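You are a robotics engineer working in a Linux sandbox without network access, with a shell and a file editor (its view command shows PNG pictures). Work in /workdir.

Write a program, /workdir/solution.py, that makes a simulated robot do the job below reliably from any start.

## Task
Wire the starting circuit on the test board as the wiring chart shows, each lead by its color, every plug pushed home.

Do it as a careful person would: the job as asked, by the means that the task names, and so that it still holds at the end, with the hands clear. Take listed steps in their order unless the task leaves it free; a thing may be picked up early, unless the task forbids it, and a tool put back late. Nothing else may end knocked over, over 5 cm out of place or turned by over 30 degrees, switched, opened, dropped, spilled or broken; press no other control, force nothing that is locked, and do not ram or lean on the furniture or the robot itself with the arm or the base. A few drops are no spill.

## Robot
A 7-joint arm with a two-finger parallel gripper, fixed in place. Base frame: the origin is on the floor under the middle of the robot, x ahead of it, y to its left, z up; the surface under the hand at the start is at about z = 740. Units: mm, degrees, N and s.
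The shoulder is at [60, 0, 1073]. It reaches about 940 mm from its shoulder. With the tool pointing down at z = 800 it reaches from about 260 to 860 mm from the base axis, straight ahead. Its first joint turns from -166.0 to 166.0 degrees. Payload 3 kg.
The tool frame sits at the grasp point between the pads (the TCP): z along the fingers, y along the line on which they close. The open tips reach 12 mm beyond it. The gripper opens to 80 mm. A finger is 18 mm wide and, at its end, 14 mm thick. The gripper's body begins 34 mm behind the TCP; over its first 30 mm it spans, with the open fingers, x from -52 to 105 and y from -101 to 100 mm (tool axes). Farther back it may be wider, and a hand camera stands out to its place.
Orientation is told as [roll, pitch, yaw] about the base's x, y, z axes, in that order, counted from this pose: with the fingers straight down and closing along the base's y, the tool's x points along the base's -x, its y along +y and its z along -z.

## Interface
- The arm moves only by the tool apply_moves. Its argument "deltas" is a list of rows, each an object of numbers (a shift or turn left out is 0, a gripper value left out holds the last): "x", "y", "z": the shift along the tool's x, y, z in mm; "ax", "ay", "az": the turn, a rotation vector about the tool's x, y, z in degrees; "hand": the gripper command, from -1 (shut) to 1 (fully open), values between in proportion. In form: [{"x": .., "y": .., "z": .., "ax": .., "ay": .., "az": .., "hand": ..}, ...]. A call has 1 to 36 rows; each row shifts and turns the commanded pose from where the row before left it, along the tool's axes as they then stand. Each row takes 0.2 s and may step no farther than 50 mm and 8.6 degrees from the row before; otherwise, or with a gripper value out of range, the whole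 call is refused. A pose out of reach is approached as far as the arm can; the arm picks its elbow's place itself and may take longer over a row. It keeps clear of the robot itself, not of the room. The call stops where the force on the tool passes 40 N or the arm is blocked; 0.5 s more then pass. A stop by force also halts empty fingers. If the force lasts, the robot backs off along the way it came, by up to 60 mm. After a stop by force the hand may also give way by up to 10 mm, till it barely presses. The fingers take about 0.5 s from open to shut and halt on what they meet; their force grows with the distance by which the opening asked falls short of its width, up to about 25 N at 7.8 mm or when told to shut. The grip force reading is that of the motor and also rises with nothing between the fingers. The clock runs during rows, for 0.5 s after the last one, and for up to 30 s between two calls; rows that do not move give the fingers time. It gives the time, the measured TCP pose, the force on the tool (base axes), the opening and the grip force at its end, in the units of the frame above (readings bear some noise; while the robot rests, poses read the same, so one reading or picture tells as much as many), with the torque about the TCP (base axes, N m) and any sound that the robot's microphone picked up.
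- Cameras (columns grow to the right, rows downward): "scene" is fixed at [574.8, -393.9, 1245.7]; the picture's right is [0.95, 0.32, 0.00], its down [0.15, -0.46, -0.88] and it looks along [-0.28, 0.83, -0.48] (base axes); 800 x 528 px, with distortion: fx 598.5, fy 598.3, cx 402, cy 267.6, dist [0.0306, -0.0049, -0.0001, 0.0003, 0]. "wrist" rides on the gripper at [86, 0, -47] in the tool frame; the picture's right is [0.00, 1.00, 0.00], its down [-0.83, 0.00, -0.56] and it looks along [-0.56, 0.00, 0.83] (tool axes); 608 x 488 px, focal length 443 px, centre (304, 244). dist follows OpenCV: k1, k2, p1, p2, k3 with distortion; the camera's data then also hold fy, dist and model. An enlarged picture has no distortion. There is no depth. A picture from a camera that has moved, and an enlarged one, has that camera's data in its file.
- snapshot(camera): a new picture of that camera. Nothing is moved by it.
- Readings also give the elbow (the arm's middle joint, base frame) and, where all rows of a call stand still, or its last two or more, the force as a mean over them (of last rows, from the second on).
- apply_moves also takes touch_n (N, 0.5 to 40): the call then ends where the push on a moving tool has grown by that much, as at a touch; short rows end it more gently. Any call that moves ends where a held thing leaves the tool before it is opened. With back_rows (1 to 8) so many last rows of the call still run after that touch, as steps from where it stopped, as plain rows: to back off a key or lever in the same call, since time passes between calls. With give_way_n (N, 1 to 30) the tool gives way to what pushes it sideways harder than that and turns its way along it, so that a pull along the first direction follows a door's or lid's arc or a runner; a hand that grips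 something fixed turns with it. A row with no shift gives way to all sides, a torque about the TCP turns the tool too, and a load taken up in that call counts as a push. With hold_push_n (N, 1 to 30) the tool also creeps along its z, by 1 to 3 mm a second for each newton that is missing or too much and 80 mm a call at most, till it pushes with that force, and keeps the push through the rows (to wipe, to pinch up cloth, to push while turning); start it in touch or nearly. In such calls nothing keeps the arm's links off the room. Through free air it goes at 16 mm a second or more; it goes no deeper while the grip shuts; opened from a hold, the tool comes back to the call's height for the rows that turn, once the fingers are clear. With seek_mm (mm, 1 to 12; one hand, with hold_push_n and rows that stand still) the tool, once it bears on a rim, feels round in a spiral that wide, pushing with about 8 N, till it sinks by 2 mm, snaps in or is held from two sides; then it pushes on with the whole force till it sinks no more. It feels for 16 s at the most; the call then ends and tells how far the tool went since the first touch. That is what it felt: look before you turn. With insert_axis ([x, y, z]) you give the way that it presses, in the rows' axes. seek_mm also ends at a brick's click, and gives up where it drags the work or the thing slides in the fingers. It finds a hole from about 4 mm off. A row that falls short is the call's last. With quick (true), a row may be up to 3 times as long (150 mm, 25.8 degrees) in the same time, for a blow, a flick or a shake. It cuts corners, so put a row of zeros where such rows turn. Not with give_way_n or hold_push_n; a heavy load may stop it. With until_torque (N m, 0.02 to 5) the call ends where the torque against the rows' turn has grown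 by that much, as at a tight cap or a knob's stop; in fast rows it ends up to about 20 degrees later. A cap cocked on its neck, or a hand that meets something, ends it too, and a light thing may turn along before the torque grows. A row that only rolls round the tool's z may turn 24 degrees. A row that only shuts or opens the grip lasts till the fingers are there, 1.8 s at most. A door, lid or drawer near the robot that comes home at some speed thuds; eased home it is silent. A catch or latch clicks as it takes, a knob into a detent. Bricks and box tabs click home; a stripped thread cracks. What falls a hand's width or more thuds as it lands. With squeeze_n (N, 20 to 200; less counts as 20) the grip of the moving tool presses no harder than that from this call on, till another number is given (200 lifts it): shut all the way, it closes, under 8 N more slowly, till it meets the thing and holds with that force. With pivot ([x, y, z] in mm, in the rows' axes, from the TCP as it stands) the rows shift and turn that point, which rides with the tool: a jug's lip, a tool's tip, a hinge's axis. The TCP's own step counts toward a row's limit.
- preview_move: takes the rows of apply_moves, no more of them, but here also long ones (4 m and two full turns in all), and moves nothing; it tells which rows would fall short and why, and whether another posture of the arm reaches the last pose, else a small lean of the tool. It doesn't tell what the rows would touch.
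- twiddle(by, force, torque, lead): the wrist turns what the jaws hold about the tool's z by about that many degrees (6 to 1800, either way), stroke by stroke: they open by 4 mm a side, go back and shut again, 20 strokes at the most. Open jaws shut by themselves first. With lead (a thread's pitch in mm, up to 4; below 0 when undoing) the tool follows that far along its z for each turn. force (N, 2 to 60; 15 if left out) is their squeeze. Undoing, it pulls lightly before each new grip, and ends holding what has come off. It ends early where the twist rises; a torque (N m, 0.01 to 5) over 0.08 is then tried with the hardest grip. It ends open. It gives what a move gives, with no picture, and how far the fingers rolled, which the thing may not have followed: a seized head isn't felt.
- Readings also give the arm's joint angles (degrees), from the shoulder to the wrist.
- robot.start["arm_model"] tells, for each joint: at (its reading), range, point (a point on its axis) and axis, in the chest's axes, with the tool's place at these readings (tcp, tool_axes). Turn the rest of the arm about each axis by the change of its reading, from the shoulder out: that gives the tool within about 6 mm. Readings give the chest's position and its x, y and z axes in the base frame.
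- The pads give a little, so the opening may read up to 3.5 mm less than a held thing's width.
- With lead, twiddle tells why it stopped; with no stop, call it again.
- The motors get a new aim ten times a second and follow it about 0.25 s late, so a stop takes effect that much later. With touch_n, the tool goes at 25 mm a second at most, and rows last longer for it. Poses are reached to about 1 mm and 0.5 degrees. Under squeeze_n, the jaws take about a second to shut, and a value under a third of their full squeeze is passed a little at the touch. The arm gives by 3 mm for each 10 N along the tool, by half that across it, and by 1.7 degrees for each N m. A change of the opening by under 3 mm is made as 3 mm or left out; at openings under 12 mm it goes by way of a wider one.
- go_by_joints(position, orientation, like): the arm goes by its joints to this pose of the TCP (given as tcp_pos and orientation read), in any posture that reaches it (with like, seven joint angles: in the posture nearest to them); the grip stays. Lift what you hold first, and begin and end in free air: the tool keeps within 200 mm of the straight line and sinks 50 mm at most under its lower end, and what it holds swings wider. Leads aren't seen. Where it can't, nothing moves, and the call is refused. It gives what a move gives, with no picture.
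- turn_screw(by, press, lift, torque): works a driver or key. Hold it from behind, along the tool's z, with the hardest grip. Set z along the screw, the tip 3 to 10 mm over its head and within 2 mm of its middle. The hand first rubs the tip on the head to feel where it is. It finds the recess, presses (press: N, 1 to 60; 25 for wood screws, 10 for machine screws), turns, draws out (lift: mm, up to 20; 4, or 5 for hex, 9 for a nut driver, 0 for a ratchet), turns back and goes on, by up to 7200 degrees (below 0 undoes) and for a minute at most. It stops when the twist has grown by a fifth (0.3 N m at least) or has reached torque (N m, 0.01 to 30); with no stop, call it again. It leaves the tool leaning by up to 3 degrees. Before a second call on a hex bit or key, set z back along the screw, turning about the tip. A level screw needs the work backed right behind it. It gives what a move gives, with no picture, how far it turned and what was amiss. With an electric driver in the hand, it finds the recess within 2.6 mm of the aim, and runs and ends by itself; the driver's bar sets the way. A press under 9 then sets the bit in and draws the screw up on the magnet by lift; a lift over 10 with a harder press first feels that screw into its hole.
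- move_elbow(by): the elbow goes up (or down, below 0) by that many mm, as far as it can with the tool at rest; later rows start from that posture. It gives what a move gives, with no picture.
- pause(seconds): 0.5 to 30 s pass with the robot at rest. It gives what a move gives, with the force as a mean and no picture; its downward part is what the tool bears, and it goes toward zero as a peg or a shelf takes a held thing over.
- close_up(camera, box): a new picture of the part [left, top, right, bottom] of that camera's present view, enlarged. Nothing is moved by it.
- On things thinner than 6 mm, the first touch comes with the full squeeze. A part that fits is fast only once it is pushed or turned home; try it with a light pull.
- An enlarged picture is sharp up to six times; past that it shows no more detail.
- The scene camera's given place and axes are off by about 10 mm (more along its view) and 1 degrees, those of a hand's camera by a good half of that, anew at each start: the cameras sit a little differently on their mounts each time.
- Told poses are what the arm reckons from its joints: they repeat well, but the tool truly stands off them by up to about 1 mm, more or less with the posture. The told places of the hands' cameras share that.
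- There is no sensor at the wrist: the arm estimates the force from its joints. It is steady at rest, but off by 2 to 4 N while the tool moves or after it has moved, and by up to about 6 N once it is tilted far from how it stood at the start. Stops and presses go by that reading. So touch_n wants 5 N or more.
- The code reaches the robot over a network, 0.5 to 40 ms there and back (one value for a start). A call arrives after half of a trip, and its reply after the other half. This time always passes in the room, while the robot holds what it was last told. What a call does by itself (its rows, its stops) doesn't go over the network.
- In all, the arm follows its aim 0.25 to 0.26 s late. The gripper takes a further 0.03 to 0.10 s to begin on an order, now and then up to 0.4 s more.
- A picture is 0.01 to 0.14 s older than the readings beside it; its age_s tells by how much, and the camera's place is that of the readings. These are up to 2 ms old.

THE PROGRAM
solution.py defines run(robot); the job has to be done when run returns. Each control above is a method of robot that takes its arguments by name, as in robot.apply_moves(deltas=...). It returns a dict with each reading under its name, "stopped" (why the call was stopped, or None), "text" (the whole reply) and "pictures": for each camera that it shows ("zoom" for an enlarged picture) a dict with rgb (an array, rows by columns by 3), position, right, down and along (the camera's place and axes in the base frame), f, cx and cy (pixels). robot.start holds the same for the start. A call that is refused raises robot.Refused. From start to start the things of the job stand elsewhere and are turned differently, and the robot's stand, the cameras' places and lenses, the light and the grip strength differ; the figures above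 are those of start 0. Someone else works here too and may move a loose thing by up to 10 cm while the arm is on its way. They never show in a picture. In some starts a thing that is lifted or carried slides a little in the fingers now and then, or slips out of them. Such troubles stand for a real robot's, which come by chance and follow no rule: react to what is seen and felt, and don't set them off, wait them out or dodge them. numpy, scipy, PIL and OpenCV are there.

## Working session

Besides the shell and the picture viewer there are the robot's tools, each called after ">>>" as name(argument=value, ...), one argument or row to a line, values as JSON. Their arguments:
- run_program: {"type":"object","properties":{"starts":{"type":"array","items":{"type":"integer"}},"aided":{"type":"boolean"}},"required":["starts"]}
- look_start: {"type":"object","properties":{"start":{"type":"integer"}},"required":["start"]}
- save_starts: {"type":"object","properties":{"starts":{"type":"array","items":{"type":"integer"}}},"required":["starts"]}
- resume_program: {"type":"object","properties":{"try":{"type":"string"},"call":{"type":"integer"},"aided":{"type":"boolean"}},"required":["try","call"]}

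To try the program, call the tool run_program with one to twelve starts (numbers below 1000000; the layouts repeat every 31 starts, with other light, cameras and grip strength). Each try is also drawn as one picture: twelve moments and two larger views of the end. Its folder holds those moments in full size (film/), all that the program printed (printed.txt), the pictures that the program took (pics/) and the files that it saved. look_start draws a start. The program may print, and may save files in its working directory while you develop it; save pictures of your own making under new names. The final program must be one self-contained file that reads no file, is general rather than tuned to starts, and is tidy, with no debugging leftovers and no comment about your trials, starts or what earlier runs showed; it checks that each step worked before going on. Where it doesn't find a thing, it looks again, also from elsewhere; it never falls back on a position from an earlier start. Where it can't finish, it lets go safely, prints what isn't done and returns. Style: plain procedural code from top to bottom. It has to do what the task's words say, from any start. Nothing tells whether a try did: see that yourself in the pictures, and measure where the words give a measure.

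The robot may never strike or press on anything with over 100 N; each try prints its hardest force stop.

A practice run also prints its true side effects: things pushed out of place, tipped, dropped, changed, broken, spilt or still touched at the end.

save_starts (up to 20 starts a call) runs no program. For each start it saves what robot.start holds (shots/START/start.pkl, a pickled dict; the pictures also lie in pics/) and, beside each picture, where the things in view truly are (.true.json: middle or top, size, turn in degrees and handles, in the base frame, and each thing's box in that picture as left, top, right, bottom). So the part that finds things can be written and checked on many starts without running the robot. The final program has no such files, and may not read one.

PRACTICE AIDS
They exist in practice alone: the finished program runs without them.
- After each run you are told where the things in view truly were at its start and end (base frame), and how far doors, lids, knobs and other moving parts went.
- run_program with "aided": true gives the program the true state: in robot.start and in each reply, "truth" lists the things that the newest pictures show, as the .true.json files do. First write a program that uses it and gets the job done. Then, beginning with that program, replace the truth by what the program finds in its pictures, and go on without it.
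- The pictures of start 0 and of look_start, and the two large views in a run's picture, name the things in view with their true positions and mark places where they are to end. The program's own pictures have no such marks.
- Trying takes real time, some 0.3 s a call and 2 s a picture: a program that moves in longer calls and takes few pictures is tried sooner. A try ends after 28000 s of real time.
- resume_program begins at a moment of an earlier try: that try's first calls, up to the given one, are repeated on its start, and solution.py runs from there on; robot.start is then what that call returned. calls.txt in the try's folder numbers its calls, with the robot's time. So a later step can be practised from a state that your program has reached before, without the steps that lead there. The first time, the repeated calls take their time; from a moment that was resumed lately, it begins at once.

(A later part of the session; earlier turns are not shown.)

```bash
cd /workdir && cat src/10_head.py src/15_dbg.py src/20_geom.py src/30_board.py src/40_arm.py
```

```text
"""Wires the starting circuit on the test board.

Each plug is taken from the bench with the hand leaning over its cable, turned
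upright, and pushed into its socket until it snaps.  Units: mm, degrees, N.

Board frame: origin on the bench under the middle of the board, u along the
board (left to right on the chart), v toward the chart, z up.
The hand's attitude is a heading (where its camera side points) and a tilt
about the closing line (above 0: camera side raised).
"""
import cv2
import numpy as np
from scipy.optimize import least_squares, minimize
from scipy.spatial.transform import Rotation

# The circuit as the chart gives it: colour and the two sockets.
CHART = {
    "white": ("BRAKE IN", "KEY S"),
    "green": ("BLADE OUT", "SOLENOID COIL"),
    "yellow": ("BLADE IN", "BRAKE OUT"),
    "red": ("KEY B", "BATTERY +"),
    "black": ("SOLENOID GND", "BATTERY -"),
}

# The board: socket mouths, and solid parts as (u0, u1, v0, v1, top).
SOCKETS = {
    "KEY B": (-133, -45, 43.5), "KEY S": (-91, -45, 43.5),
    "BLADE IN": (-21, -45, 43.5), "BLADE OUT": (21, -45, 43.5),
    "BRAKE IN": (91, -45, 43.5), "BRAKE OUT": (133, -45, 43.5),
    "BATTERY +": (-116, 45, 65.5), "BATTERY -": (-74, 45, 65.5),
    "SOLENOID COIL": (54, 45, 49.5), "SOLENOID GND": (96, 45, 49.5),
}
PLATE = (-170, 170, -90, 90, 12)
DARK_BLOCKS = [(-142, -47, 23, 70, 64), (36, 115, 25, 68, 48), (-37, 37, -64, -21, 42)]
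GREY_BLOCKS = [(-149, -75, -64, -21, 42), (75, 149, -64, -21, 42)]
FITTINGS = [(115, 149, 28, 63, 47), (149, 162, 33, 58, 35), (-122, -102, -93, -64, 38),
            (-13, 13, -86, -64, 40), (103, 121, -85, -64, 36)]
BENCH_Z = 740.0

# The chart's face: its width, and (v, z) of its foot and top in its own frame.
CHART_WIDTH = 420.0
CHART_FACE = ((-96, 0), (55, 263))

BODY, PIN = 26.0, 14.0  # lengths of a plug's body and pin

LANE = 255.0  # how far from the first socket a lead's free plug is laid
HANG = 440.0  # height of the TCP over the bench at which a lead hangs clear
TETHER = 275.0  # how far a plug may go from the other one once that is seated

LEAN = 49.0  # tilt at which a plug is taken for plugging in
GRIP_BACK, GRIP_RISE = 6.0, 9.5  # the TCP then lies so far behind the body's middle and above it
HOVER = 40.0  # height of a plug's body over its socket before it is put in
CRUISE = 220.0  # height of the TCP over the bench at which the empty hand travels

UP = np.array([0.0, 0.0, 1.0])
TOOL_DOWN = np.diag([-1.0, 1.0, -1.0])

import gzip, pickle, time  # DBG
DBG = {"n": 0, "log": open("log.txt", "w")}  # DBG
def dbg(*a):  # DBG
    print(*[np.round(x, 2).tolist() if isinstance(x, (np.ndarray, float, np.floating)) else x for x in a], file=DBG["log"], flush=True)  # DBG
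def dbg_move(job, rows, options):  # DBG
    r = job["reading"]; p, h, t = tool_state(job)  # DBG
    dbg("   mv t=%.1f n=%d" % (r["t"], len(rows)), np.round(to_board(job["board"], p) if "board" in job else p, 1), "sw %.0f tilt %.0f" % (swing_of(p, h, t), t), "F", r["force"], "w", r["grip_width"], np.round(r["joint angles"]).astype(int).tolist(), r.get("heard", ""), (r["stopped"] or "")[:90])  # DBG
    if "truth" in job["robot"].start and holding(job) and len(rows) > 5:  # DBG
        T = [x for x in job["robot"].snapshot(camera="wrist")["truth"] if "plug" in x["name"]]  # DBG
        T = min(T, key=lambda x: np.linalg.norm(x["centre"] - p), default=None)  # DBG
        if T: dbg("      truth", np.round(attitude(0, LEAN) @ tool_pose(job)[1].T @ (T["centre"] - p), 1), "pitch", round(T.get("tilt", 0) - (t + 41)))  # DBG
def dbg_picture(job, picture):  # DBG
    DBG["n"] += 1  # DBG
    truth = None  # DBG
    gzip.open("v%03d.pkl" % DBG["n"], "wb", 1).write(pickle.dumps(dict(pic={k: v for k, v in picture.items() if k != "rgb"}, reading={k: v for k, v in job["reading"].items() if k != "pictures"}, job={k: v for k, v in job.items() if k in ("board", "mount", "chart", "seated", "loose", "grasp", "shoulder", "limits", "map", "top")})))  # DBG
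    cv2.imwrite("v%03d.png" % DBG["n"], picture["rgb"][..., ::-1])  # DBG
    dbg("   pic", DBG["n"])  # DBG
def dbg_scene(job, label):  # DBG
    if "scene" not in DBG:  # DBG
        view = make_view(job["robot"].start["pictures"]["scene"])  # DBG
        px = project(view, from_board(job["board"], [(u, v, z) for u in (-400, 400) for v in (-150, 100) for z in (0, 300)]))  # DBG
        DBG["scene"] = [int(max(0, px[:, 0].min())), int(max(0, px[:, 1].min())), int(min(799, px[:, 0].max())), int(min(527, px[:, 1].max()))]  # DBG
    DBG["s"] = DBG.get("s", 0) + 1  # DBG
    im = job["robot"].close_up(camera="scene", box=DBG["scene"])["pictures"]["zoom"]["rgb"][..., ::-1].copy()  # DBG
    cv2.putText(im, "%d %s" % (DBG["s"], label), (8, 28), 0, 0.9, (255, 255, 0), 2)  # DBG
    cv2.imwrite("s%03d.jpg" % DBG["s"], im)  # DBG
    dbg("   scene", DBG["s"], label)  # DBG

# ---------------------------------------------------------------- geometry

def toward(angle):
    return np.array([np.cos(np.radians(angle)), np.sin(np.radians(angle)), 0.0])


def bearing(vector):
    return np.degrees(np.arctan2(vector[1], vector[0]))


def wrap(angle, middle=0.0):
    return (angle - middle + 180.0) % 360.0 - 180.0 + middle


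def spin(angle):
    return np.column_stack([toward(angle), toward(angle + 90), UP])


def turned(rotation_vector):
    return cv2.Rodrigues(np.radians(np.asarray(rotation_vector, float)))[0]


def attitude(heading, tilt):
    sin, cos = np.sin(np.radians(tilt)), np.cos(np.radians(tilt))
    x, z = cos * toward(heading) + sin * UP, sin * toward(heading) - cos * UP
    return np.column_stack([x, np.cross(z, x), z])


def from_board(board, points):
    """board is (x, y, z, yaw) of the board frame."""
    return np.asarray(points, float) @ spin(board[3]).T + board[:3]


def to_board(board, points):
    return (np.asarray(points, float) - board[:3]) @ spin(board[3])


def camera_of(picture, mount=np.zeros(6)):
    """Place and axes of a picture's camera, corrected by a shift and a turn of its mount."""
    axes = np.column_stack([picture["right"], picture["down"], picture["along"]])
    return np.asarray(picture["position"]) + axes @ mount[:3], axes @ turned(mount[3:])


def project(view, points):
    """Pixel indices (column, row) of base-frame points; far off the picture if behind it."""
    local = (np.asarray(points, float) - view["eye"]) @ view["axes"]
    x, y = (local[..., k] / np.maximum(local[..., 2], 1.0) for k in (0, 1))
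    if "dist" in view:
        k1, k2, p1, p2, k3 = view["dist"]
        rr = np.minimum(x * x + y * y, 2.0)
        gain = 1 + rr * (k1 + rr * (k2 + rr * k3))
        x, y = (x * gain + 2 * p1 * x * y + p2 * (rr + 2 * x * x),
                y * gain + 2 * p2 * x * y + p1 * (rr + 2 * y * y))
    return np.stack([view["f"] * x + view["cx"], view.get("fy", view["f"]) * y + view["cy"]], -1) - 0.5


def make_view(picture, mount=np.zeros(6)):
    eye, axes = camera_of(picture, mount)
    return dict(picture, eye=eye, axes=axes)


def sample(image, pixels, outside=0.0):
    pixels = np.clip(pixels, -1e4, 1e4).astype(np.float32)
    return cv2.remap(image, pixels, None, cv2.INTER_LINEAR, borderValue=(outside,) * 4)


def level_grid(middle, half, cell):
    """Square grid of level points; columns run along x and rows along y."""
    steps = np.arange(-round(half / cell), round(half / cell) + 1) * cell
    x, y = np.meshgrid(steps, steps)
    return np.stack([x, y, np.zeros_like(x)], -1) + middle


def ramp(value, zero, one):
    return np.clip((value - zero) / (one - zero), 0.0, 1.0)


# ---------------------------------------------------------------- finding the board

def log_colours(view):
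    return np.log(view["rgb"].astype(np.float32) + 8.0)


def box_points(box, inset, pitch):
    u, v = np.meshgrid(np.arange(box[0] + inset, box[1] - inset + 1, pitch),
                       np.arange(box[2] + inset, box[3] - inset + 1, pitch))
    return np.column_stack([u.ravel(), v.ravel(), np.full(u.size, box[4])]).astype(float)


def inside(box, points, margin=0.0):
    return ((points[..., 0] > box[0] - margin) & (points[..., 0] < box[1] + margin)
            & (points[..., 1] > box[2] - margin) & (points[..., 1] < box[3] + margin))


def search_board(view):
    """Best match of the board's pattern of dark blocks, pale plate and wood: (score, board)."""
    logs = cv2.GaussianBlur(log_colours(view), (0, 0), 1.0)
    warmth, light = logs[..., 0] - logs[..., 2], logs.mean(2)
    wooden = warmth > np.percentile(warmth, 55)
    grey = ramp(warmth - np.median(warmth[wooden]), -0.25, -0.45)
    light = light - np.median(light[wooden])
    plate = box_points(PLATE, 6, 8)
    for box in DARK_BLOCKS + GREY_BLOCKS + FITTINGS:
        plate = plate[~inside(box, plate, 10)]
    rim = box_points((-195, 195, -115, 115, 6), 0, 10)
    groups = [(box_points(box, 5, 6), grey * ramp(light, -0.1, -0.35), 0.12) for box in DARK_BLOCKS]
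    groups += [(box_points(box, 5, 6), grey * ramp(light, 0.45, 0.25), 0.08) for box in GREY_BLOCKS]
    groups += [(plate, grey * ramp(light, -0.05, 0.15), 0.26), (rim[~inside(PLATE, rim, 8)], 1 - grey, 0.22)]
    cell, reach = 5.0, 48
    grid = level_grid(BENCH_Z * UP, 1000, cell)
    maps = [sample(image.astype(np.float32), project(view, grid + points[0, 2] * UP)) for points, image, _ in groups]
    facing, distance = bearing(np.moveaxis(grid, 2, 0)) - 90, np.hypot(grid[..., 0], grid[..., 1])
    best = (0.0, None)
    for yaw in range(-180, 180, 3):
        allowed = (np.abs(wrap(facing - yaw)) < 60) & (distance > 300) & (distance < 800) & (maps[0] + maps[-1] + maps[-2] > 0)
        if not allowed.any():
            continue
        total = 0.0
        for (points, _, weight), image in zip(groups, maps):
            kernel = np.zeros((2 * reach + 1, 2 * reach + 1), np.float32)
            cells = np.rint(points @ spin(yaw).T / cell).astype(int) + reach
            np.add.at(kernel, (cells[:, 1], cells[:, 0]), weight / len(points))
            total = total + cv2.filter2D(image, -1, kernel, borderType=cv2.BORDER_CONSTANT)
        top = np.unravel_index(np.argmax(total * allowed), total.shape)
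        if total[top] > best[0]:
            best = (float(total[top]), np.append(grid[top], yaw))
    return best


# ---------------------------------------------------------------- the arm and its clearance

def swing_of(position, heading, tilt):
    """Heading counted from the way back to the robot, in the turn that the wrist allows."""
    return wrap(heading - bearing(position) - 180.0, 45.0 - 0.9 * max(tilt, 0.0))


def swung(position, swing, tilt):
    """The goal with that swing, as far as the last joint allows it."""
    spare = 1.35 * max(tilt, 0.0)
    return position, bearing(position) + 180 + np.clip(swing, -104 - spare, 198 - 0.6 * spare), tilt


def angle_about(axis, start, end):
    return np.degrees(np.arctan2(np.cross(start, end) @ axis, start @ end))


def posture(job, position, heading, tilt):
    """The elbow-up posture for a pose: joint angles, their margin to limits and a straight wrist, and the forearm."""
    x, _, z = attitude(heading, tilt).T
    out, leaning = toward(bearing(position - job["shoulder"])), abs(tilt) > 20
    forearm = out - UP
    for _ in range(6):
        offset = forearm if leaning else out
        offset = offset - (offset @ z) * z
        offset /= np.linalg.norm(offset)
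        wrist = position - 207 * z - 88 * offset - job["shoulder"]
        reach, out = np.linalg.norm(wrist), toward(bearing(wrist))
        if reach > 715:
            return np.zeros(7), -1.0, np.array([position, position])
        upper = np.arccos(wrist[2] / reach) - np.arccos((326.6 ** 2 + reach ** 2 - 392.8 ** 2) / (2 * 326.6 * reach))
        elbow = 326.6 * (np.sin(upper) * out + np.cos(upper) * UP)
        lower = np.degrees(np.arctan2((wrist - elbow) @ out, (wrist - elbow)[2])) + 12.1
        forearm = np.sin(np.radians(lower)) * out + np.cos(np.radians(lower)) * UP
    lean = np.degrees(upper) - 14.6
    hinge = np.cross(offset, z)
    joints = np.array([bearing(out), lean, 0, lower - lean, angle_about(forearm, np.cross(UP, out), hinge),
                       angle_about(hinge, forearm, z), wrap(angle_about(z, -offset, x), -45)])
    low, high = job["limits"].T
    margin = min((joints - low).min(), (high - joints).min(), joints[3] - 25, 2 * (joints[5] - 10) if leaning else 90)
    return joints, margin, np.linspace(wrist, elbow, 8) + job["shoulder"]


def prism(outline, y0, y1, pitch=7.0):
    """Points on a solid of the hand: an outline in the tool's x-z plane, drawn along y."""
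    outline = np.array(outline, float)
    edge = np.vstack([np.linspace(a, b, int(np.linalg.norm(b - a) / pitch) + 1, endpoint=False)
                      for a, b in zip(outline, np.roll(outline, -1, 0))])
    return np.array([(x, y, z) for y in np.linspace(y0, y1, int((y1 - y0) / pitch) + 2) for x, z in edge])


HAND = np.vstack([
    prism([(-20, -34), (20, -34), (30, -100), (-30, -100)], -102, 102),
    prism([(-52, -46), (-30, -46), (-30, -86), (-52, -86)], -18, 18),
    prism([(96, -50), (115, -75), (92, -90), (74, -65)], -15, 15),
    prism([(80, -72), (88, -84), (30, -108), (28, -94)], -7, 7),
    prism([(-36, -100), (36, -100), (36, -168), (-36, -168)], -94, 105, 12),
    prism([(-48, -108), (48, -108), (50, -285), (-50, -285)], -45, 45, 14)])


def finger_points(opening):
    inner = opening / 2
    finger = np.vstack([prism([(-9, 12), (9, 12), (9, -8), (-9, -8)], inner, inner + 14, 4),
                        prism([(-10, -22), (10, -22), (10, -34), (-10, -34)], inner + 13, inner + 27, 5)])
    return np.vstack([finger, finger * [1, -1, 1]])


def board_solid(board, box):
    """A box of the board frame as a solid: (middle, axes, half sizes)."""
    middle = from_board(board, [(box[0] + box[1]) / 2, (box[2] + box[3]) / 2, box[4] / 2])
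    return middle, spin(board[3]), np.array([box[1] - box[0], box[3] - box[2], box[4]]) / 2


def chart_solid(chart):
    foot, top = np.array(CHART_FACE, float)
    slope = np.append(0.0, top - foot) / np.linalg.norm(top - foot)
    axes = spin(chart[3]) @ np.column_stack([[1, 0, 0], np.cross(slope, [1, 0, 0]), slope])
    middle = from_board(chart, np.append(0.0, (foot + top) / 2)) + 10 * axes[:, 1]
    return middle, axes, np.array([CHART_WIDTH / 2 + 8, 18, np.linalg.norm(top - foot) / 2 + 8])


def distance_to(solids, points):
    """Distance of each point from the nearest solid, below 0 inside one."""
    nearest = np.full(len(points), np.inf)
    for middle, axes, half in solids:
        over = np.abs((points - middle) @ axes) - half
        nearest = np.minimum(nearest, np.linalg.norm(np.maximum(over, 0), axis=1) + np.minimum(over.max(1), 0))
    return nearest


def fixed_solids(job):
    boxes = [PLATE] + DARK_BLOCKS + GREY_BLOCKS + FITTINGS
    for u, v, z in (SOCKETS[name] for name in job["seated"]):
        boxes.append((u - 7, u + 7, v - 7, v + 7, z + 26))
        boxes.append((u - 3, u + 3, v - 3, v + 3, z + 38))
    return [board_solid(job["board"], box) for box in boxes] + [chart_solid(job["chart"])]


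def room_at(job, solids, position, heading, tilt, opening):
    """Clearance of the fingers, clearance of the hand and arm, and the joints' margin at a pose."""
    axes = attitude(heading, tilt)
    _, margin, forearm = posture(job, position, heading, tilt)
    links = min(distance_to(solids, forearm).min(), forearm[:, 2].min() - job["board"][2]) - 80
    hand = distance_to(solids, HAND @ axes.T + position).min()
    return distance_to(solids, finger_points(opening) @ axes.T + position).min(), min(hand, links), margin


# ---------------------------------------------------------------- moving

def tool_pose(job):
    reading = job["reading"]
    return (np.array(reading["tcp_pos"], float),
            Rotation.from_euler("xyz", reading["orientation"], degrees=True).as_matrix() @ TOOL_DOWN)


def tool_state(job):
    """The present position, heading and tilt."""
    position, axes = tool_pose(job)
    return position, bearing(axes[:, 1]) + 90, np.degrees(np.arctan2(axes[2, 0], -axes[2, 2]))


def rows_through(position, axes, poses):
    rows = []
    for next_position, next_axes in poses:
        turn = Rotation.from_matrix(axes.T @ next_axes).as_rotvec(degrees=True)
        count = int(np.linalg.norm(turn) / 8.4) + 1
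        for _ in range(count):
            step = axes.T @ (next_position - position) / count
            rows.append(dict(zip(("x", "y", "z", "ax", "ay", "az"), map(float, [*step, *turn / count]))))
            axes = axes @ turned(turn / count)
        position = next_position
    return rows


def path_through(state, goals, step):
    """States, a row apart, from state through the goals; the heading keeps within the last joint's turn."""
    path = []
    for goal in goals:
        start = np.array([*state[0], swing_of(*state), state[2]])
        change = np.array([*goal[0], swing_of(*goal), goal[2]]) - start
        sweep = abs(change[3] + wrap(bearing(goal[0]) - bearing(state[0])))
        count = int(max(np.linalg.norm(change[:3]) / step, np.hypot(sweep, change[4]) / 6.5)) + 1
        for point in start + np.outer(np.arange(1, count + 1) / count, change):
            path.append(swung(point[:3], *point[3:]))
        path[-1] = goal
        state = goal
    return path


def send(job, rows, **options):
    """Runs rows and notes what was heard; True if all of them ran."""
    for first in range(0, len(rows), 36):
        job["reading"] = job["robot"].apply_moves(deltas=rows[first:first + 36], **options)
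        job["heard"] += " " + str(job["reading"].get("heard", ""))
        dbg_move(job, rows[first:first + 36], options)  # DBG
        if job["reading"]["stopped"]:
            return False
    return True


def rows_to(job, goals, step=35.0):
    path = path_through(tool_state(job), goals, step)
    return rows_through(*tool_pose(job), [(p, attitude(heading, tilt)) for p, heading, tilt in path])


def move(job, *goals, step=35.0, opening=None, **options):
    """Moves through goals, each (position, heading, tilt); True on arrival."""
    rows = rows_to(job, goals, step)
    if opening is not None:
        rows[0]["hand"] = opening / 40.0 - 1.0
    return send(job, rows, **options) and np.linalg.norm(tool_pose(job)[0] - goals[-1][0]) < 8


def shift(job, vector, step=35.0, **options):
    """Shifts the commanded pose, whatever load the tool bears."""
    count = int(np.linalg.norm(vector) / step) + 1
    row = dict(zip("xyz", map(float, tool_pose(job)[1].T @ vector / count)))
    return send(job, [row] * count, **options)


def set_grip(job, opening):
    send(job, [{"hand": opening / 40.0 - 1.0}])
    return job["reading"]["grip_width"]


def raise_elbow(job):
    if abs(job["reading"]["joint angles"][2]) > 15:
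        job["reading"] = job["robot"].move_elbow(by=300)
        dbg_move(job, [], {})  # DBG


def travel(job, goal, opening=None):
    """Takes the empty hand to goal: up, across above the leads and the chart, and down."""
    position, heading, tilt = tool_state(job)
    near = np.linalg.norm((goal[0] - position)[:2]) < 25 and abs(wrap(goal[1] - heading)) < 15 and abs(goal[2] - tilt) < 15
    if near:
        return move(job, goal, opening=opening)
    height = BENCH_Z + (CRUISE if "chart" in job else 340)
    while True:
        start = (np.append(position[:2], max(position[2], height)), heading, tilt)
        end = (np.append(goal[0][:2], max(goal[0][2], height)), *goal[1:])
        if height >= BENCH_Z + 340 or all(
                distance_to([chart_solid(job["chart"])], HAND @ attitude(h, t).T + p).min() > 25
                for p, h, t in path_through(start, [end], 35.0)):
            break
        height += 40
    if not move(job, start):
        return False
    raise_elbow(job)
    if not move(job, end, opening=opening) and not reset_posture(job, end):
        return False
    return move(job, goal)


def reset_posture(job, goal):
    """Goes by the joints to the elbow-up posture of a pose high over the bench."""
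    position = np.append(goal[0][:2], max(goal[0][2], BENCH_Z + 380))
    shift(job, UP * max(0.0, BENCH_Z + 380 - tool_pose(job)[0][2]))
    angles = Rotation.from_matrix(attitude(*goal[1:]) @ TOOL_DOWN).as_euler("xyz", degrees=True)
    try:
        job["reading"] = job["robot"].go_by_joints(position=position.tolist(), orientation=angles.tolist(),
                                                   like=posture(job, position, *goal[1:])[0].tolist())
    except job["robot"].Refused:
        return False
    return not job["reading"]["stopped"] and move(job, goal)


def photograph(job, box=None):
    """A view of the wrist camera, enlarged if a box is given."""
    job["reading"] = job["robot"].pause(seconds=0.5)
    if box is None:
        picture = job["robot"].snapshot(camera="wrist")["pictures"]["wrist"]
    else:
        picture = job["robot"].close_up(camera="wrist", box=[int(edge) for edge in box])["pictures"]["zoom"]
    dbg_picture(job, picture)  # DBG
    return make_view(dict(picture, tool=tool_pose(job), opening=job["reading"]["grip_width"]), job["mount"])


def viewpoint(job, target, distance, swing=0.0, tilt=34.0):
    """The goal at which the wrist camera looks at target from that distance."""
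    heading = bearing(target) + 180 + swing
    return target - attitude(heading, tilt) @ (job["eye"] + distance * job["gaze"]), heading, tilt


def look_down(job, target, distance):
    """A view of target from above and from the robot's side of the bench, or None."""
    swing = wrap(job["board"][3] + 90 - bearing(target))
    for tilt in (30, 15, 0, -15):
        goal = viewpoint(job, target, distance, swing, tilt)
        if posture(job, *goal)[1] > 15 and travel(job, goal, opening=80):
            return photograph(job)
    return None
```

```bash
cd /workdir && cat src/45_calib.py src/50_plugs.py src/55_hold.py
```

```text
# ---------------------------------------------------------------- measuring the board

def ring_response(view, middle, half, cell):
    """How well a socket's ring, brass or glaring white, fits at each point of a level grid round middle."""
    patch = sample(log_colours(view), project(view, level_grid(middle, half + 9, cell)), np.nan)
    if np.isnan(patch).any():
        return np.zeros((2 * round(half / cell) + 1,) * 2, np.float32)
    radius = np.linalg.norm(level_grid(np.zeros(3), 9, cell), axis=2)
    ring, rest = (radius > 4.0) & (radius < 6.25), (radius < 3.6) | (radius > 6.6) & (radius < 8.0)
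    kernel = (ring / ring.sum() - rest / rest.sum()).astype(np.float32)
    responses = [cv2.matchTemplate(ramp(tone - np.percentile(tone, 30), 0.05, full).astype(np.float32), kernel, cv2.TM_CCORR)
                 for tone, full in ((patch[..., 0] - patch[..., 2], 0.6), (patch.mean(2), 0.8))]
    return responses[0] if responses[0].max() > 0.4 else responses[1]


def find_ring(view, middle, half):
    """The pixel of the ring's middle, if one shows within half of where it is expected."""
    cell = 0.25
    response = ring_response(view, middle, half, cell)
    if response.max() < 0.4 or response.max() > response[1:-1, 1:-1].max():
        return None
    weight = np.maximum(response - 0.9 * response.max(), 0)
    return project(view, np.tensordot(weight, level_grid(middle, half, cell), 2) / weight.sum())


def sight_rings(job, view, half):
    """Sightings (view, socket, pixel) of the rings, all of them shifted alike by up to half."""
    view = make_view(view, job["mount"])
    places = {name: from_board(job["board"], place) for name, place in SOCKETS.items()}
    votes = sum(cv2.GaussianBlur(cv2.dilate(np.maximum(ring_response(view, place, half, 0.5), 0) ** 2, np.ones((7, 7))), (0, 0), 2)
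                for place in places.values())
    offset = level_grid(np.zeros(3), half, 0.5).reshape(-1, 3)[votes.argmax()]
    seen = [(view, name, find_ring(view, place + offset, 4)) for name, place in places.items()]
    return [sighting for sighting in seen if sighting[2] is not None]


def fit_board(job, height, doubt):
    """Fits the board's pose and the wrist camera's mount to the sightings; the bench is at height, give or take doubt."""
    def misses(values):
        rows = [(project(make_view(view, values[4:]), from_board(values[:4], SOCKETS[name])) - pixel)
                * np.linalg.norm(view["eye"] - job["board"][:3]) / view["f"] / 0.4 for view, name, pixel in job["sightings"]]
        return np.concatenate(rows + [values[4:7] / 6, values[7:] / 0.8, [(values[2] - height) / doubt]])

    fit = least_squares(misses, np.append(job["board"], job["mount"]), loss="soft_l1", x_scale=[1, 1, 1, .3, 1, 1, 1, .2, .2, .2])
    job["board"], job["mount"] = fit.x[:4], fit.x[4:]
    return 0.4 * np.percentile(np.abs(fit.fun[:-7]), 80)


def locate_board(job):
    """Finds the board roughly, in the scene camera or else by sweeping the bench with the wrist camera."""
    robot = job["robot"]
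    score, board = search_board(make_view(robot.snapshot(camera="scene")["pictures"]["scene"]))
    first = bearing(tool_pose(job)[0])
    targets = [board[:3]] if score > 0.55 else []
    targets += [520 * toward(first + turn) + BENCH_Z * UP for turn in (0, 35, -35, 70, -70)]
    for target in targets:
        goal = viewpoint(job, target, 470)
        if not (reset_posture(job, goal) or travel(job, goal)):
            continue
        score, board = search_board(photograph(job))
        dbg("board", score, board)  # DBG
        if score > 0.6:
            job["board"] = board
            if measure_board(job):
                return True
    return False


def measure_board(job):
    """Sights the sockets from several sides, which fixes both the board and the camera's mount."""
    views, job["sightings"] = [], []
    for u, distance, swing, tilt in ((0, 360, 0, 30), (-50, 290, -80, 20), (50, 290, 30, 50), (60, 250, 90, -10),
                                     (0, 300, 170, 0), (-70, 250, 110, -15), (0, 240, -10, 10)):
        if travel(job, viewpoint(job, from_board(job["board"], [u, 0, 45]), distance, swing, tilt)):
            views.append(photograph(job))
            job["sightings"] += sight_rings(job, views[-1], 20)
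            if len(job["sightings"]) < 4:
                return False
            error = fit_board(job, BENCH_Z, 3)
            dbg("rings", len(job["sightings"]), error, job["board"], job["mount"])  # DBG
    job["sightings"] = [sighting for view in views for sighting in sight_rings(job, view, 2)]
    return len(job["sightings"]) >= 25 and fit_board(job, BENCH_Z, 10) < 1.0


def locate_chart(job):
    """Finds the chart, which stands behind the board and which the hand has to keep off."""
    across, up = (g.ravel() for g in np.meshgrid(np.linspace(-1, 1, 15), np.linspace(0, 1, 9)))
    rim = (np.abs(across) == 1) | (up == 0) | (up == 1)
    foot, top = np.array(CHART_FACE, float)

    def face(grow):
        share = up[rim] + (2 * up[rim] - 1) * grow / np.linalg.norm(top - foot)
        return np.column_stack([across[rim] * (CHART_WIDTH / 2 + grow), foot + np.outer(share, top - foot)])

    for u in (30, -60, 120):
        if not travel(job, viewpoint(job, from_board(job["board"], [u, 270, 90]), 560, 0, 2)):
            continue
        view = photograph(job)
        logs = log_colours(view)
        warmth = logs[..., 0] - logs[..., 2]
        paper = ramp(warmth - np.percentile(warmth, 75), -0.25, -0.45) * ramp(logs.mean(2) - np.median(logs), -0.3, 0.0)
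        paper = cv2.GaussianBlur(paper.astype(np.float32), (0, 0), 2.0)
        feet = from_board(job["board"], [(a, b, 0) for a in range(-200, 201, 8) for b in range(200, 421, 6)])
        fits = []
        for yaw in job["board"][3] + np.arange(-30, 31, 2):
            inner, outer = (sample(paper, project(view, feet[:, None] + face(grow) @ spin(yaw).T), np.nan) for grow in (-6, 6))
            scores = np.nan_to_num(inner - outer).mean(1)
            fits.append((scores.max(), np.append(feet[scores.argmax()], yaw)))
        score, chart = max(fits, key=lambda fit: fit[0])
        dbg("chart", score, chart)  # DBG
        if score > 0.3:
            job["chart"] = chart
            return True
    return False


# ---------------------------------------------------------------- seeing the plugs

MAP_CELL = 3.0
MAP = level_grid(np.zeros(3), 720, MAP_CELL)[100:-100]
STATIONS = [(-330, -60, 0), (330, -60, 0), (0, -120, 0), (-330, 140, 0), (330, 140, 0), (0, 100, 0), (-540, -60, 0), (540, -60, 0)]


def colour_maps(view):
    """For each lead colour and for bare wood, how much each pixel looks like it."""
    logs = log_colours(view)
    tones = np.stack([logs.mean(2), logs[..., 0] - logs[..., 1], logs[..., 1] - logs[..., 2]], -1)
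    warmth = tones[..., 1] + tones[..., 2]
    wood = np.median(tones[np.abs(warmth - np.percentile(warmth, 80)) < 0.12], axis=0)
    light, rg, gb = (tones - wood).transpose(2, 0, 1)
    maps = {"red": ramp(rg - gb, 0.25, 0.6), "green": ramp(-rg, 0.28, 0.5),
            "yellow": ramp(gb - rg + 0.4 * np.minimum(light, 0.1), 0.17, 0.42) * ramp(rg, -0.45, -0.25)}
    neutral = ramp(-gb - rg, 0.2, 0.42) * (1 - maps["green"]) * (1 - maps["red"])
    maps["black"], maps["white"] = neutral * ramp(light, 0.05, -0.15), neutral * ramp(light, 0.05, 0.25)
    maps["wood"] = 1 - np.maximum.reduce([neutral, maps["red"], maps["green"], maps["yellow"]])
    return {name: image.astype(np.float32) for name, image in maps.items()}


def plug_pattern():
    """Points (along, across) on and round a plug's outline, and weights that add up to 1 on a plug."""
    along, across = (g.ravel() for g in np.meshgrid(np.arange(-30, 19.1, 1.5), np.arange(-10.5, 10.6, 1.5)))
    half = np.interp(along, [-23, -13.1, -13], [2.2, 4, 6])
    depth = np.minimum(half - np.abs(across), BODY / 2 - along)
    weights = np.clip(depth / 2.5, -1, 1) * (depth > -4.6) * ((along < BODY / 2) | (np.abs(across) > 2.5))
    weights = np.where(weights > 0, weights / weights[weights > 0].sum(), weights / -weights[weights < 0].sum())
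    return along[weights != 0], across[weights != 0], weights[weights != 0]


PATTERN = plug_pattern()


def axis_of(plug):
    """A plug is (x, y, z, heading, rise): the middle of its body and the way its pin points."""
    heading, rise = np.radians(plug[..., 3]), np.radians(plug[..., 4])
    return np.stack([np.cos(heading) * np.cos(rise), np.sin(heading) * np.cos(rise), np.sin(rise)], -1)


def plug_scores(view, image, plugs):
    along, across, weights = PATTERN
    axes = axis_of(plugs)
    sides = np.cross(axes, plugs[:, :3] - view["eye"])
    sides /= np.linalg.norm(sides, axis=1, keepdims=True)
    points = plugs[:, None, :3] + along[:, None] * axes[:, None] + across[:, None] * sides[:, None]
    return sample(image, project(view, points)) @ weights


def climb(scores, start, steps, rounds=30):
    """Pattern search for the top of a function that scores many points at once."""
    moves = np.stack(np.meshgrid(*[[0, -step, step] if step else [0] for step in steps]), -1).reshape(-1, len(steps))
    best, size = np.array(start, float), 1.0
    for _ in range(rounds):
        values = scores(best + size * moves)
        best = best + size * moves[values.argmax()]
        size *= 0.5 if values.argmax() == 0 else 1.0
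        if size < 0.05:
            break
    return float(values.max()), best


def bench_maps(job, view):
    """The colour maps, and under "open" the pixels hidden neither by the board, the chart nor the fingers."""
    shown = np.ones(view["rgb"].shape[:2], np.float32)
    corners = np.array([(x, y, z) for x in (-1, 1) for y in (-1, 1) for z in (-1, 1)])
    solids = [board_solid(job["board"], box) for box in [PLATE] + DARK_BLOCKS + GREY_BLOCKS + FITTINGS]
    clouds = [middle + (corners * (half + 1)) @ axes.T for middle, axes, half in solids + [chart_solid(job["chart"])]]
    position, axes = view["tool"]
    clouds += np.split(finger_points(view["opening"]) @ axes.T + position, 2)
    for cloud in clouds:
        cloud = cloud[(cloud - view["eye"]) @ view["axes"][:, 2] > 20]
        if len(cloud) > 2:
            cv2.fillConvexPoly(shown, cv2.convexHull(np.rint(project(view, cloud)).astype(np.int32)), 0.0)
    return dict(colour_maps(view), open=shown)


def round_plug(plug, along, across):
    """Level grid of points at the plug's height, by their distances along and across it."""
    along, across = np.meshgrid(along, across)
    return plug[:3] + along[..., None] * toward(plug[3]) + across[..., None] * toward(plug[3] + 90)


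def find_plugs(job, view, maps, colour, middle, half):
    """The plugs of a colour, two at most, that lie on the bench within half of middle."""
    grid = level_grid(np.append(middle[:2], job["board"][2] + 6), half, 1.5)
    solid = cv2.GaussianBlur(sample(maps[colour], project(view, grid)), (0, 0), 2.6) * sample(maps["open"], project(view, grid))
    solid *= cv2.blur(sample(maps["wood"], project(view, grid)), (25, 25)) > 0.2
    peaks = (solid > 0.62) & (solid == cv2.dilate(solid, np.ones((9, 9))))
    turns = np.array([[*(slide * toward(heading)), heading, 0] for heading in range(0, 360, 12) for slide in (-6, -3, 0, 3, 6)])
    fits, kept = [], []
    for point in grid[peaks][np.argsort(-solid[peaks])[:60]]:
        starts = np.append(point, [0, 0]) + turns
        start = starts[plug_scores(view, maps[colour], starts).argmax()]
        fits.append(climb(lambda plugs: plug_scores(view, maps[colour], plugs), start, [1.5, 1.5, 0, 5, 0]))
    for score, plug in sorted(fits, key=lambda fit: -fit[0]):
        body, flanks = (project(view, round_plug(plug, np.arange(-20, 21, 2), across)) for across in ([0], [-12, 12]))
        if (score > 0.7 and sample(maps["open"], body).mean() > 0.75 and sample(maps["wood"], flanks).mean() > 0.3
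                and all(np.linalg.norm(plug[:3] - other[:3]) > 11 for other in kept)):
            kept.append(plug)
            dbg("   plug", colour, score, to_board(job["board"], plug[:3]), wrap(plug[3] - job["board"][3]))  # DBG
    return kept[:2]


def in_the_way(view, maps, colour, plug):
    """The area of other leads on the plug and where the fingers go down beside it, in square mm."""
    points = round_plug(plug, np.arange(-22, 30), np.arange(-27, 28))
    along, across = np.meshgrid(np.arange(-22, 30), np.abs(np.arange(-27, 28)))
    others = np.maximum.reduce([maps[name] for name in CHART if name != colour and {name, colour} != {"black", "white"}])
    own, others = (sample(image * maps["open"], project(view, points)) > 0.6 for image in (maps[colour], others))
    beside = (across > 10) & (along < 12)
    return int(((own | others) & beside).sum() + (others & (across > 4) & (across <= 10)).sum())


def chart_bench(job, view, maps):
    """Enters what a view shows into the map of the bench and into the lists of loose plugs."""
    pixels = project(view, from_board(job["board"], MAP))
    shown = sample(maps["open"], pixels) > 0.99
    for name in job["map"]:
        job["map"][name] = np.where(shown, sample(maps[name], pixels) > 0.5, job["map"][name])
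    job["top"] |= job["map"]["wood"]
    middle = view["eye"] + view["axes"][:, 2] * (job["board"][2] - view["eye"][2]) / view["axes"][2, 2]
    found = {colour: find_plugs(job, view, maps, colour, middle, 360) for colour in CHART}
    for colour, plugs in found.items():
        unseen = [old for old in job["loose"][colour] if all(np.linalg.norm(old[:3] - new[:3]) > 11 for new in plugs)
                  and sample(maps["open"], project(view, round_plug(old, [-25, 0, 25], [-12, 12]))).min() < 0.5]
        job["loose"][colour] = (plugs + unseen)[:2]
    return found


def survey(job, colour, count):
    """Looks over the bench until it has seen count plugs of the colour; gives each with what is in its way."""
    hint = np.mean([plug[:3] for plug in job["loose"][colour]] or [job["board"][:3]], axis=0)
    stations = from_board(job["board"], STATIONS)
    seen = []
    for index in np.argsort(np.linalg.norm(stations - hint, axis=1) + 300 * (np.arange(len(stations)) >= 2)):
        view = look_down(job, stations[index], 450)
        if view is None:
            continue
        maps = bench_maps(job, view)
        seen += [(plug, in_the_way(view, maps, colour, plug)) for plug in chart_bench(job, view, maps)[colour]
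                 if all(np.linalg.norm(plug[:3] - other[:3]) > 11 for other, _ in seen)]
        if len(seen) >= count:
            break
    return seen



def plug_outline():
    """Rows (along, across, outward along, outward across, on the body's side, on its end) round a plug."""
    rows = [(t, 2, 0, 1, 0, 0) for t in np.arange(16, 25, 0.7)]
    rows += [(BODY / 2 + PIN - 2 + 2 * np.cos(a), 2 * np.sin(a), np.cos(a), np.sin(a), 0, 0) for a in (0.2, 0.6, 1.0)]
    rows += [(t, np.interp(t, [-23, -13], [2.75, 4.25]), 0, 1, 0, 0) for t in np.arange(-22.4, -15, 0.6)]
    rows += [(t, 0, 0, 1, 1, 0) for t in np.arange(-9, 10, 1.5)]
    rows += [(BODY / 2, y, 1, 0, 0, 1) for y in (2.8, 3.3, 3.8, 4.3)]
    return np.vstack([rows, np.array(rows) * [1, -1, 1, -1, -1, 1]]).T


def fit_plug(views, plug):
    """A plug's pose, with its height and rise, from its outline in two close views: (score, plug)."""
    along, across, out_along, out_across, on_side, on_end = plug_outline()
    images = [cv2.GaussianBlur(-np.diff(log_colours(view), axis=2), (0, 0), 0.7) for view in views]

    def scores(plugs):
        axes, total = axis_of(plugs), 0.0
        for view, image in zip(views, images):
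            rays = plugs[:, :3] - view["eye"]
            sides = np.cross(axes, rays)
            slant = np.abs((axes * rays).sum(1)) / np.linalg.norm(sides, axis=1)
            sides /= np.linalg.norm(sides, axis=1, keepdims=True)
            half = 1.5 + 4.5 * (np.abs(sides[:, 2]) + np.sqrt(1 - sides[:, 2] ** 2))
            inner, outer = (sample(image, project(view, plugs[:, None, :3]
                                                  + (along + gap * out_along + 4.5 * np.outer(slant, on_end))[..., None] * axes[:, None]
                                                  + (across + gap * out_across + np.outer(half, on_side))[..., None] * sides[:, None]))
                            for gap in (-0.6, 0.6))
            steps = np.where(along > 14, np.maximum((inner - outer) @ [0.3, 1.0], 0), np.linalg.norm(inner - outer, axis=2))
            total = total + np.sqrt(steps).mean(1)
        return total / len(views)

    sight = (views[-1]["eye"] - plug[:3]) / (views[-1]["eye"][2] - plug[2])
    starts = np.array([[*(plug[:3] + lift * sight + slide * toward(plug[3])), plug[3] + turn, rise] for lift in range(-2, 15, 2)
                       for slide in (-2, -1, 0, 1, 2) for turn in (-2, 0, 2) for rise in range(-30, 21, 5)])
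    return max((climb(scores, start, [0.4, 0.4, 1, 1, 2.5]) for start in starts[np.argsort(-scores(starts))[:3]]), key=lambda fit: fit[0])


def fit_cable(job, views, colour, stretch):
    """A level stretch of cable, given like a plug, from two close views: (score, stretch)."""
    images = [cv2.GaussianBlur(bench_maps(job, view)[colour], (0, 0), 1.5) for view in views]

    def scores(stretches):
        axes = axis_of(stretches)[:, None]
        line = stretches[:, None, :3] + np.arange(-12, 13, 2.0)[:, None] * axes
        return np.min([sum(weight * sample(image, project(view, line + across * np.cross(axes, UP))).mean(1)
                           for across, weight in ((-1, 0.5), (1, 0.5), (-5, -0.5), (5, -0.5))) for view, image in zip(views, images)], axis=0)

    starts = np.array([[*(stretch[:3] + across * toward(stretch[3] + 90) + lift * UP), stretch[3] + turn, 0]
                       for across in np.arange(-12, 12.1, 1) for lift in range(-4, 21, 3) for turn in range(-24, 25, 6)])
    return climb(scores, starts[scores(starts).argmax()], [0.5, 0.5, 1.5, 3, 0])

NOMINAL_HOLD = np.array([GRIP_BACK + BODY / 2, 0, -GRIP_RISE])


def hold_frame(hold):
    """A hold tells where the root of the pin is from the TCP: along the plug, across it and toward the camera.

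    Gives the root and those three directions in the tool's axes.
    """
    return attitude(0, LEAN).T @ hold[:3], attitude(0, LEAN).T


def held_outline():
    """Points on the outline of a held plug, counted from the root of its pin, and their outward directions."""
    rows = [(t, 2, 0, 0, 1) for t in np.arange(1.5, 7, 0.5)]
    rows += [(PIN - 2 + 2 * np.cos(a), 2 * np.sin(a), 0, np.cos(a), np.sin(a)) for a in np.radians(np.arange(5, 96, 10))]
    rows += [(0, y, 2, 1, 0) for y in np.arange(0.2, 4.1, 0.3)]
    rows += [(t, 6, 4.2, 0, 1) for t in np.arange(-6, -2, 0.4)]
    rows = np.vstack([rows, np.array(rows) * [1, -1, 1, 1, -1]])
    return rows[:, :3], np.column_stack([rows[:, 3:], np.zeros(len(rows))])


def fit_hold(view):
    """How the plug sits in the fingers: (how sharply its outline shows there, hold)."""
    image = cv2.GaussianBlur(log_colours(view), (0, 0), 0.002 * view["f"])
    position, axes = view["tool"]
    points, normals = held_outline()

    def scores(holds):
        inner, outer = (sample(image, project(view, (points + gap * normals + holds[:, None]) @ attitude(0, LEAN) @ axes.T + position))
                        for gap in (-0.35, 0.35))
        return np.sqrt(np.minimum(np.linalg.norm(inner - outer, axis=2), 0.6)).mean(1)

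    holds = NOMINAL_HOLD + [(along, across, 0) for along in np.arange(-9, 10, 0.3) for across in np.arange(-2, 2.1, 0.3)]
    return climb(scores, holds[scores(holds).argmax()], [0.15, 0.15, 0])
```

```bash
cd /workdir && cat src/60_plan.py
```

```text
# ---------------------------------------------------------------- planning

def loose_solids(job, plug):
    """The loose plugs other than the given one, as solids."""
    return [(other[:3] + toward(other[3]) * 2, spin(other[3]), np.array([25.0, 7.0, 6.0]))
            for plugs in job["loose"].values() for other in plugs if np.linalg.norm(other[:3] - plug[:3]) > 8]


def leaning_grasp(job, plug):
    """The hand leans over the cable, as far as the bench lets it and no farther than the plug's rise asks."""
    tilt = LEAN + min(plug[4], 0.0)
    position = plug[:3] + attitude(plug[3], tilt) @ attitude(0, LEAN).T @ [-GRIP_BACK, 0, GRIP_RISE]
    return np.append(position[:2], max(position[2], job["board"][2] + 6 + GRIP_RISE)), plug[3], tilt


def upright_grasp(job, plug, turn):
    """Fingers straight down, their tips above any cable; turn is 0 with the camera over the pin, else 180."""
    return np.append(plug[:2], max(plug[2] + 10, job["board"][2] + 17)), plug[3] + turn, 0.0


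def raised(goal, height):
    return goal[0] + height * UP, *goal[1:]


def look_pose(grasp):
    """Where the camera sees the plug well, a little short of a grasp."""
    position, heading, tilt = grasp
    return position + 65 * UP - (40 if tilt else 25) * toward(heading), heading, tilt


def fits(job, solids, grasp, spare=0.0):
    """Whether the open hand can look at a plug and take it."""
    if distance_to(solids, HAND[::3] @ attitude(*grasp[1:]).T + grasp[0]).min() < 3 + spare:
        return False
    for pose in (grasp, look_pose(grasp)):
        fingers, hand, margin = room_at(job, solids, *pose, 26)
        if fingers < 1.5 + spare or hand < 3 + spare or margin < 5 + spare:
            return False
    return True


def map_at(job, image, points):
    cells = (to_board(job["board"], points) - MAP[0, 0])[..., :2] / MAP_CELL
    return sample(image.astype(np.float32), cells.reshape(1, -1, 2) if cells.ndim < 3 else cells)


def edge_distances(job):
    """For each cell of the map, how far it lies inside the part of the bench top that has been seen."""
    top = (job["top"] | inside(PLATE, MAP, 40)).astype(np.uint8)
    top = cv2.morphologyEx(top, cv2.MORPH_CLOSE, np.ones((15, 15)), borderValue=0)
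    return cv2.distanceTransform(top, cv2.DIST_L2, 5) * MAP_CELL


def free_spots(job, plug):
    """Places with a heading where a plug would lie on bare wood, well inside the bench's edges."""
    own = np.linalg.norm((from_board(job["board"], MAP) - plug[:3] + 12 * toward(plug[3]))[..., :2], axis=2) < 40
    bare, edges = job["map"]["wood"] | own & ~inside(PLATE, MAP, 3), edge_distances(job)
    points = from_board(job["board"], MAP[::5, ::5][(edges[::5, ::5] > 50) & bare[::5, ::5]]) + 6 * UP
    spots = []
    for heading in np.arange(0, 360, 15) + job["board"][3]:
        patch = round_plug(np.array([0, 0, 0, heading]), np.arange(-34, 39, 3), np.arange(-36, 37, 3)).reshape(-1, 3)
        clear = (map_at(job, bare, points[:, None] + patch) < 0.5).sum(1) <= 2
        spots += [[*point, heading, 0] for point in points[clear]]
    return np.array(spots).reshape(-1, 5)


def plan_shift(job, plug, anchor, goal):
    """The plug, the hand's turn and a spot where the leaning hand could take it, or None.

    anchor is the socket of the lead's other plug if that is seated, and goal the socket that this one is for.
    """
    solids = fixed_solids(job) + loose_solids(job, plug)
    turns = [turn + skew for skew in (0, -18, 18) for turn in (0, 180) if fits(job, solids, upright_grasp(job, plug, turn + skew), -1.0)]
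    spots = free_spots(job, plug)
    cost = np.linalg.norm(spots[:, :3] - plug[:3], axis=1) + 1.2 * np.abs(wrap(spots[:, 3] - plug[3]))
    if anchor is not None:
        away = spots[:, :3] - from_board(job["board"], SOCKETS[anchor])
        bend = np.abs(wrap(spots[:, 3] - bearing(away.T)))
        cost += np.where(np.linalg.norm(away, axis=1) + 0.4 * bend < TETHER + 45, 1.5 * np.maximum(bend - 45, 0), np.inf)
    else:
        cost += 0.3 * np.linalg.norm(spots[:, :3] - goal, axis=1)
    cost += 150 * sum(np.linalg.norm(spots[:, :3] - old, axis=1) < 25 for old in job["tried"])
    for spare in (8.0, 3.0):
        for index in np.argsort(cost)[:1500]:
            if turns and np.isfinite(cost[index]) and fits(job, solids, leaning_grasp(job, spots[index]), spare):
                for turn in turns:
                    grasp, place = upright_grasp(job, plug, turn), upright_grasp(job, spots[index], 180 * round(turn / 180))
                    if abs(swing_of(*place) - swing_of(*grasp)) < 200 and fits(job, solids, place):
                        return plug, turn, spots[index]
    return None


def cable_grasps(job, colour):
    """Straight stretches of a lead on bare wood, each with the hand's turn; those a little behind a plug come first."""
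    points = from_board(job["board"], MAP[job["map"][colour] & (edge_distances(job) > 15)]) + 6 * UP
    solids = fixed_solids(job) + loose_solids(job, np.zeros(5))
    options, grasps = [], []
    for heading in np.arange(0, 180, 15) if len(points) else []:
        origin = np.array([0, 0, 0, heading])
        line, flanks = (round_plug(origin, np.arange(-15, 16, 3), across).reshape(-1, 3)
                        for across in ([0], [side * gap for side in (-1, 1) for gap in range(9, 28, 3)]))
        straight = map_at(job, job["map"][colour], points[:, None] + line).mean(1)
        clear = map_at(job, job["map"]["wood"], points[:, None] + flanks).mean(1)
        for point, value in zip(points[straight > 0.6], (straight + 5 * clear)[straight > 0.6]):
            behind = min((np.linalg.norm(plug[:3] - point) for plug in job["loose"][colour]), default=70)
            options.append((value - abs(behind - 70) / 100, np.append(point, [heading, 0])))
    for _, stretch in sorted(options, key=lambda option: -option[0])[:200]:
        if all(np.linalg.norm(stretch[:3] - other[:3]) > 30 for other, _ in grasps):
            turns = (turn + skew for skew in (0, -20, 20, -40, 40) for turn in (0, 180))
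            turn = next((turn for turn in turns if fits(job, solids, raised(upright_grasp(job, stretch, turn), -4))), None)
            grasps += [(stretch, turn)] * (turn is not None)
        if len(grasps) == 3:
            break
    return grasps


def seat_pose(job, socket, heading, hold, height=0.0):
    """The pose in which a held plug's body is height above the socket's mouth."""
    root = from_board(job["board"], SOCKETS[socket]) + height * UP
    return root - attitude(heading, LEAN - 90) @ hold_frame(hold)[0], heading, LEAN - 90


def heading_values(job, socket, seated):
    """For each heading with room for the hand at a socket, how ample that room is."""
    solids = fixed_solids(dict(job, seated=[name for name in seated if name != socket]))
    values = {}
    for heading in job["board"][3] + np.arange(-70, 171, 5):
        fingers, hand, margin = room_at(job, solids, *seat_pose(job, socket, heading, NOMINAL_HOLD, 1), 23)
        if min(fingers, hand) > 1 and margin > 4:
            margin = min(margin, posture(job, *seat_pose(job, socket, heading, NOMINAL_HOLD, 70))[1])
            values[heading] = min(hand, 1.5 * (margin - 3), 15) + 0.02 * min(hand, 2 * margin)
    return values


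def lane_spot(job, socket, lane, distance):
    return np.append(from_board(job["board"], [*SOCKETS[socket][:2], 6]) + distance * toward(lane), [lane, 0])


def landing_pose(job, hover, lane):
    """Where the hand is when the hanging plug is over the far end of its lane."""
    return np.append(hover[0][:2], job["board"][2] + HANG) + (LANE + 45) * toward(lane) + 60 * toward(hover[1]), hover[1], 0.0


def lane_values(job, colour, socket):
    """For each direction from a socket, how well the lead's free plug would lie there."""
    bare = job["map"]["wood"] | cv2.dilate(job["map"][colour].astype(np.uint8), np.ones((3, 3))).astype(bool)
    edges, values = edge_distances(job), {}
    others = dict(job, seated=[*job["seated"], socket], loose={name: plugs for name, plugs in job["loose"].items() if name != colour})
    solids = fixed_solids(others) + loose_solids(others, np.zeros(5))
    standing = from_board(job["board"], np.reshape([SOCKETS[name] for name in job["seated"]], (-1, 3)))
    for lane in job["board"][3] + np.arange(-180, 180, 5):
        strip = round_plug(lane_spot(job, socket, lane, LANE), np.arange(-60, 91, 3), np.arange(-45, 46, 3))
        edge = map_at(job, edges, strip[15]).min()
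        if edge < 30 or inside(PLATE, to_board(job["board"], strip), 5).any() or distance_to([chart_solid(job["chart"])], strip[15]).min() < 110:
            continue
        _, hand, margin = np.mean([np.clip(room_at(job, solids, *leaning_grasp(job, lane_spot(job, socket, lane, LANE + off)), 27), -5, 20)
                                   for off in (-30, 0, 20)], axis=0)
        clutter = (map_at(job, bare, strip) < 0.5).sum()
        along, across, _ = ((standing - lane_spot(job, socket, lane, 0)[:3]) @ spin(lane)).T
        failed = sum(name == socket and abs(wrap(lane - old)) < 25 for name, old in job["failed"])
        values[lane] = (0.4 * hand + 0.25 * margin + 0.15 * min(edge, 70) - 5 * min(clutter, 8) / 8 - 0.06 * clutter
                        - 4 * (ramp(np.abs(across), 45, 15) * (along > 0)).sum() - 10 * failed)
    return values


def plan_lead(job, colour):
    """The socket to fill first, the hand's heading there and the lane for the free plug, or None."""
    options = []
    for first, second in (CHART[colour], CHART[colour][::-1]):
        later = max(heading_values(job, second, [*job["seated"], first]).values(), default=-99)
        lanes = lane_values(job, colour, first)
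        for heading, room in heading_values(job, first, job["seated"]).items():
            options += [(value + min(room, 13) + 0.2 * room + min(later, 12) + 0.12 * min(abs(wrap(heading - lane)), 90), first, heading, lane)
                        for lane, value in lanes.items()]
    return next(((socket, heading, lane) for _, socket, heading, lane in sorted(options, reverse=True)
                 if posture(job, *landing_pose(job, seat_pose(job, socket, heading, NOMINAL_HOLD), lane))[1] > 5), None)
```

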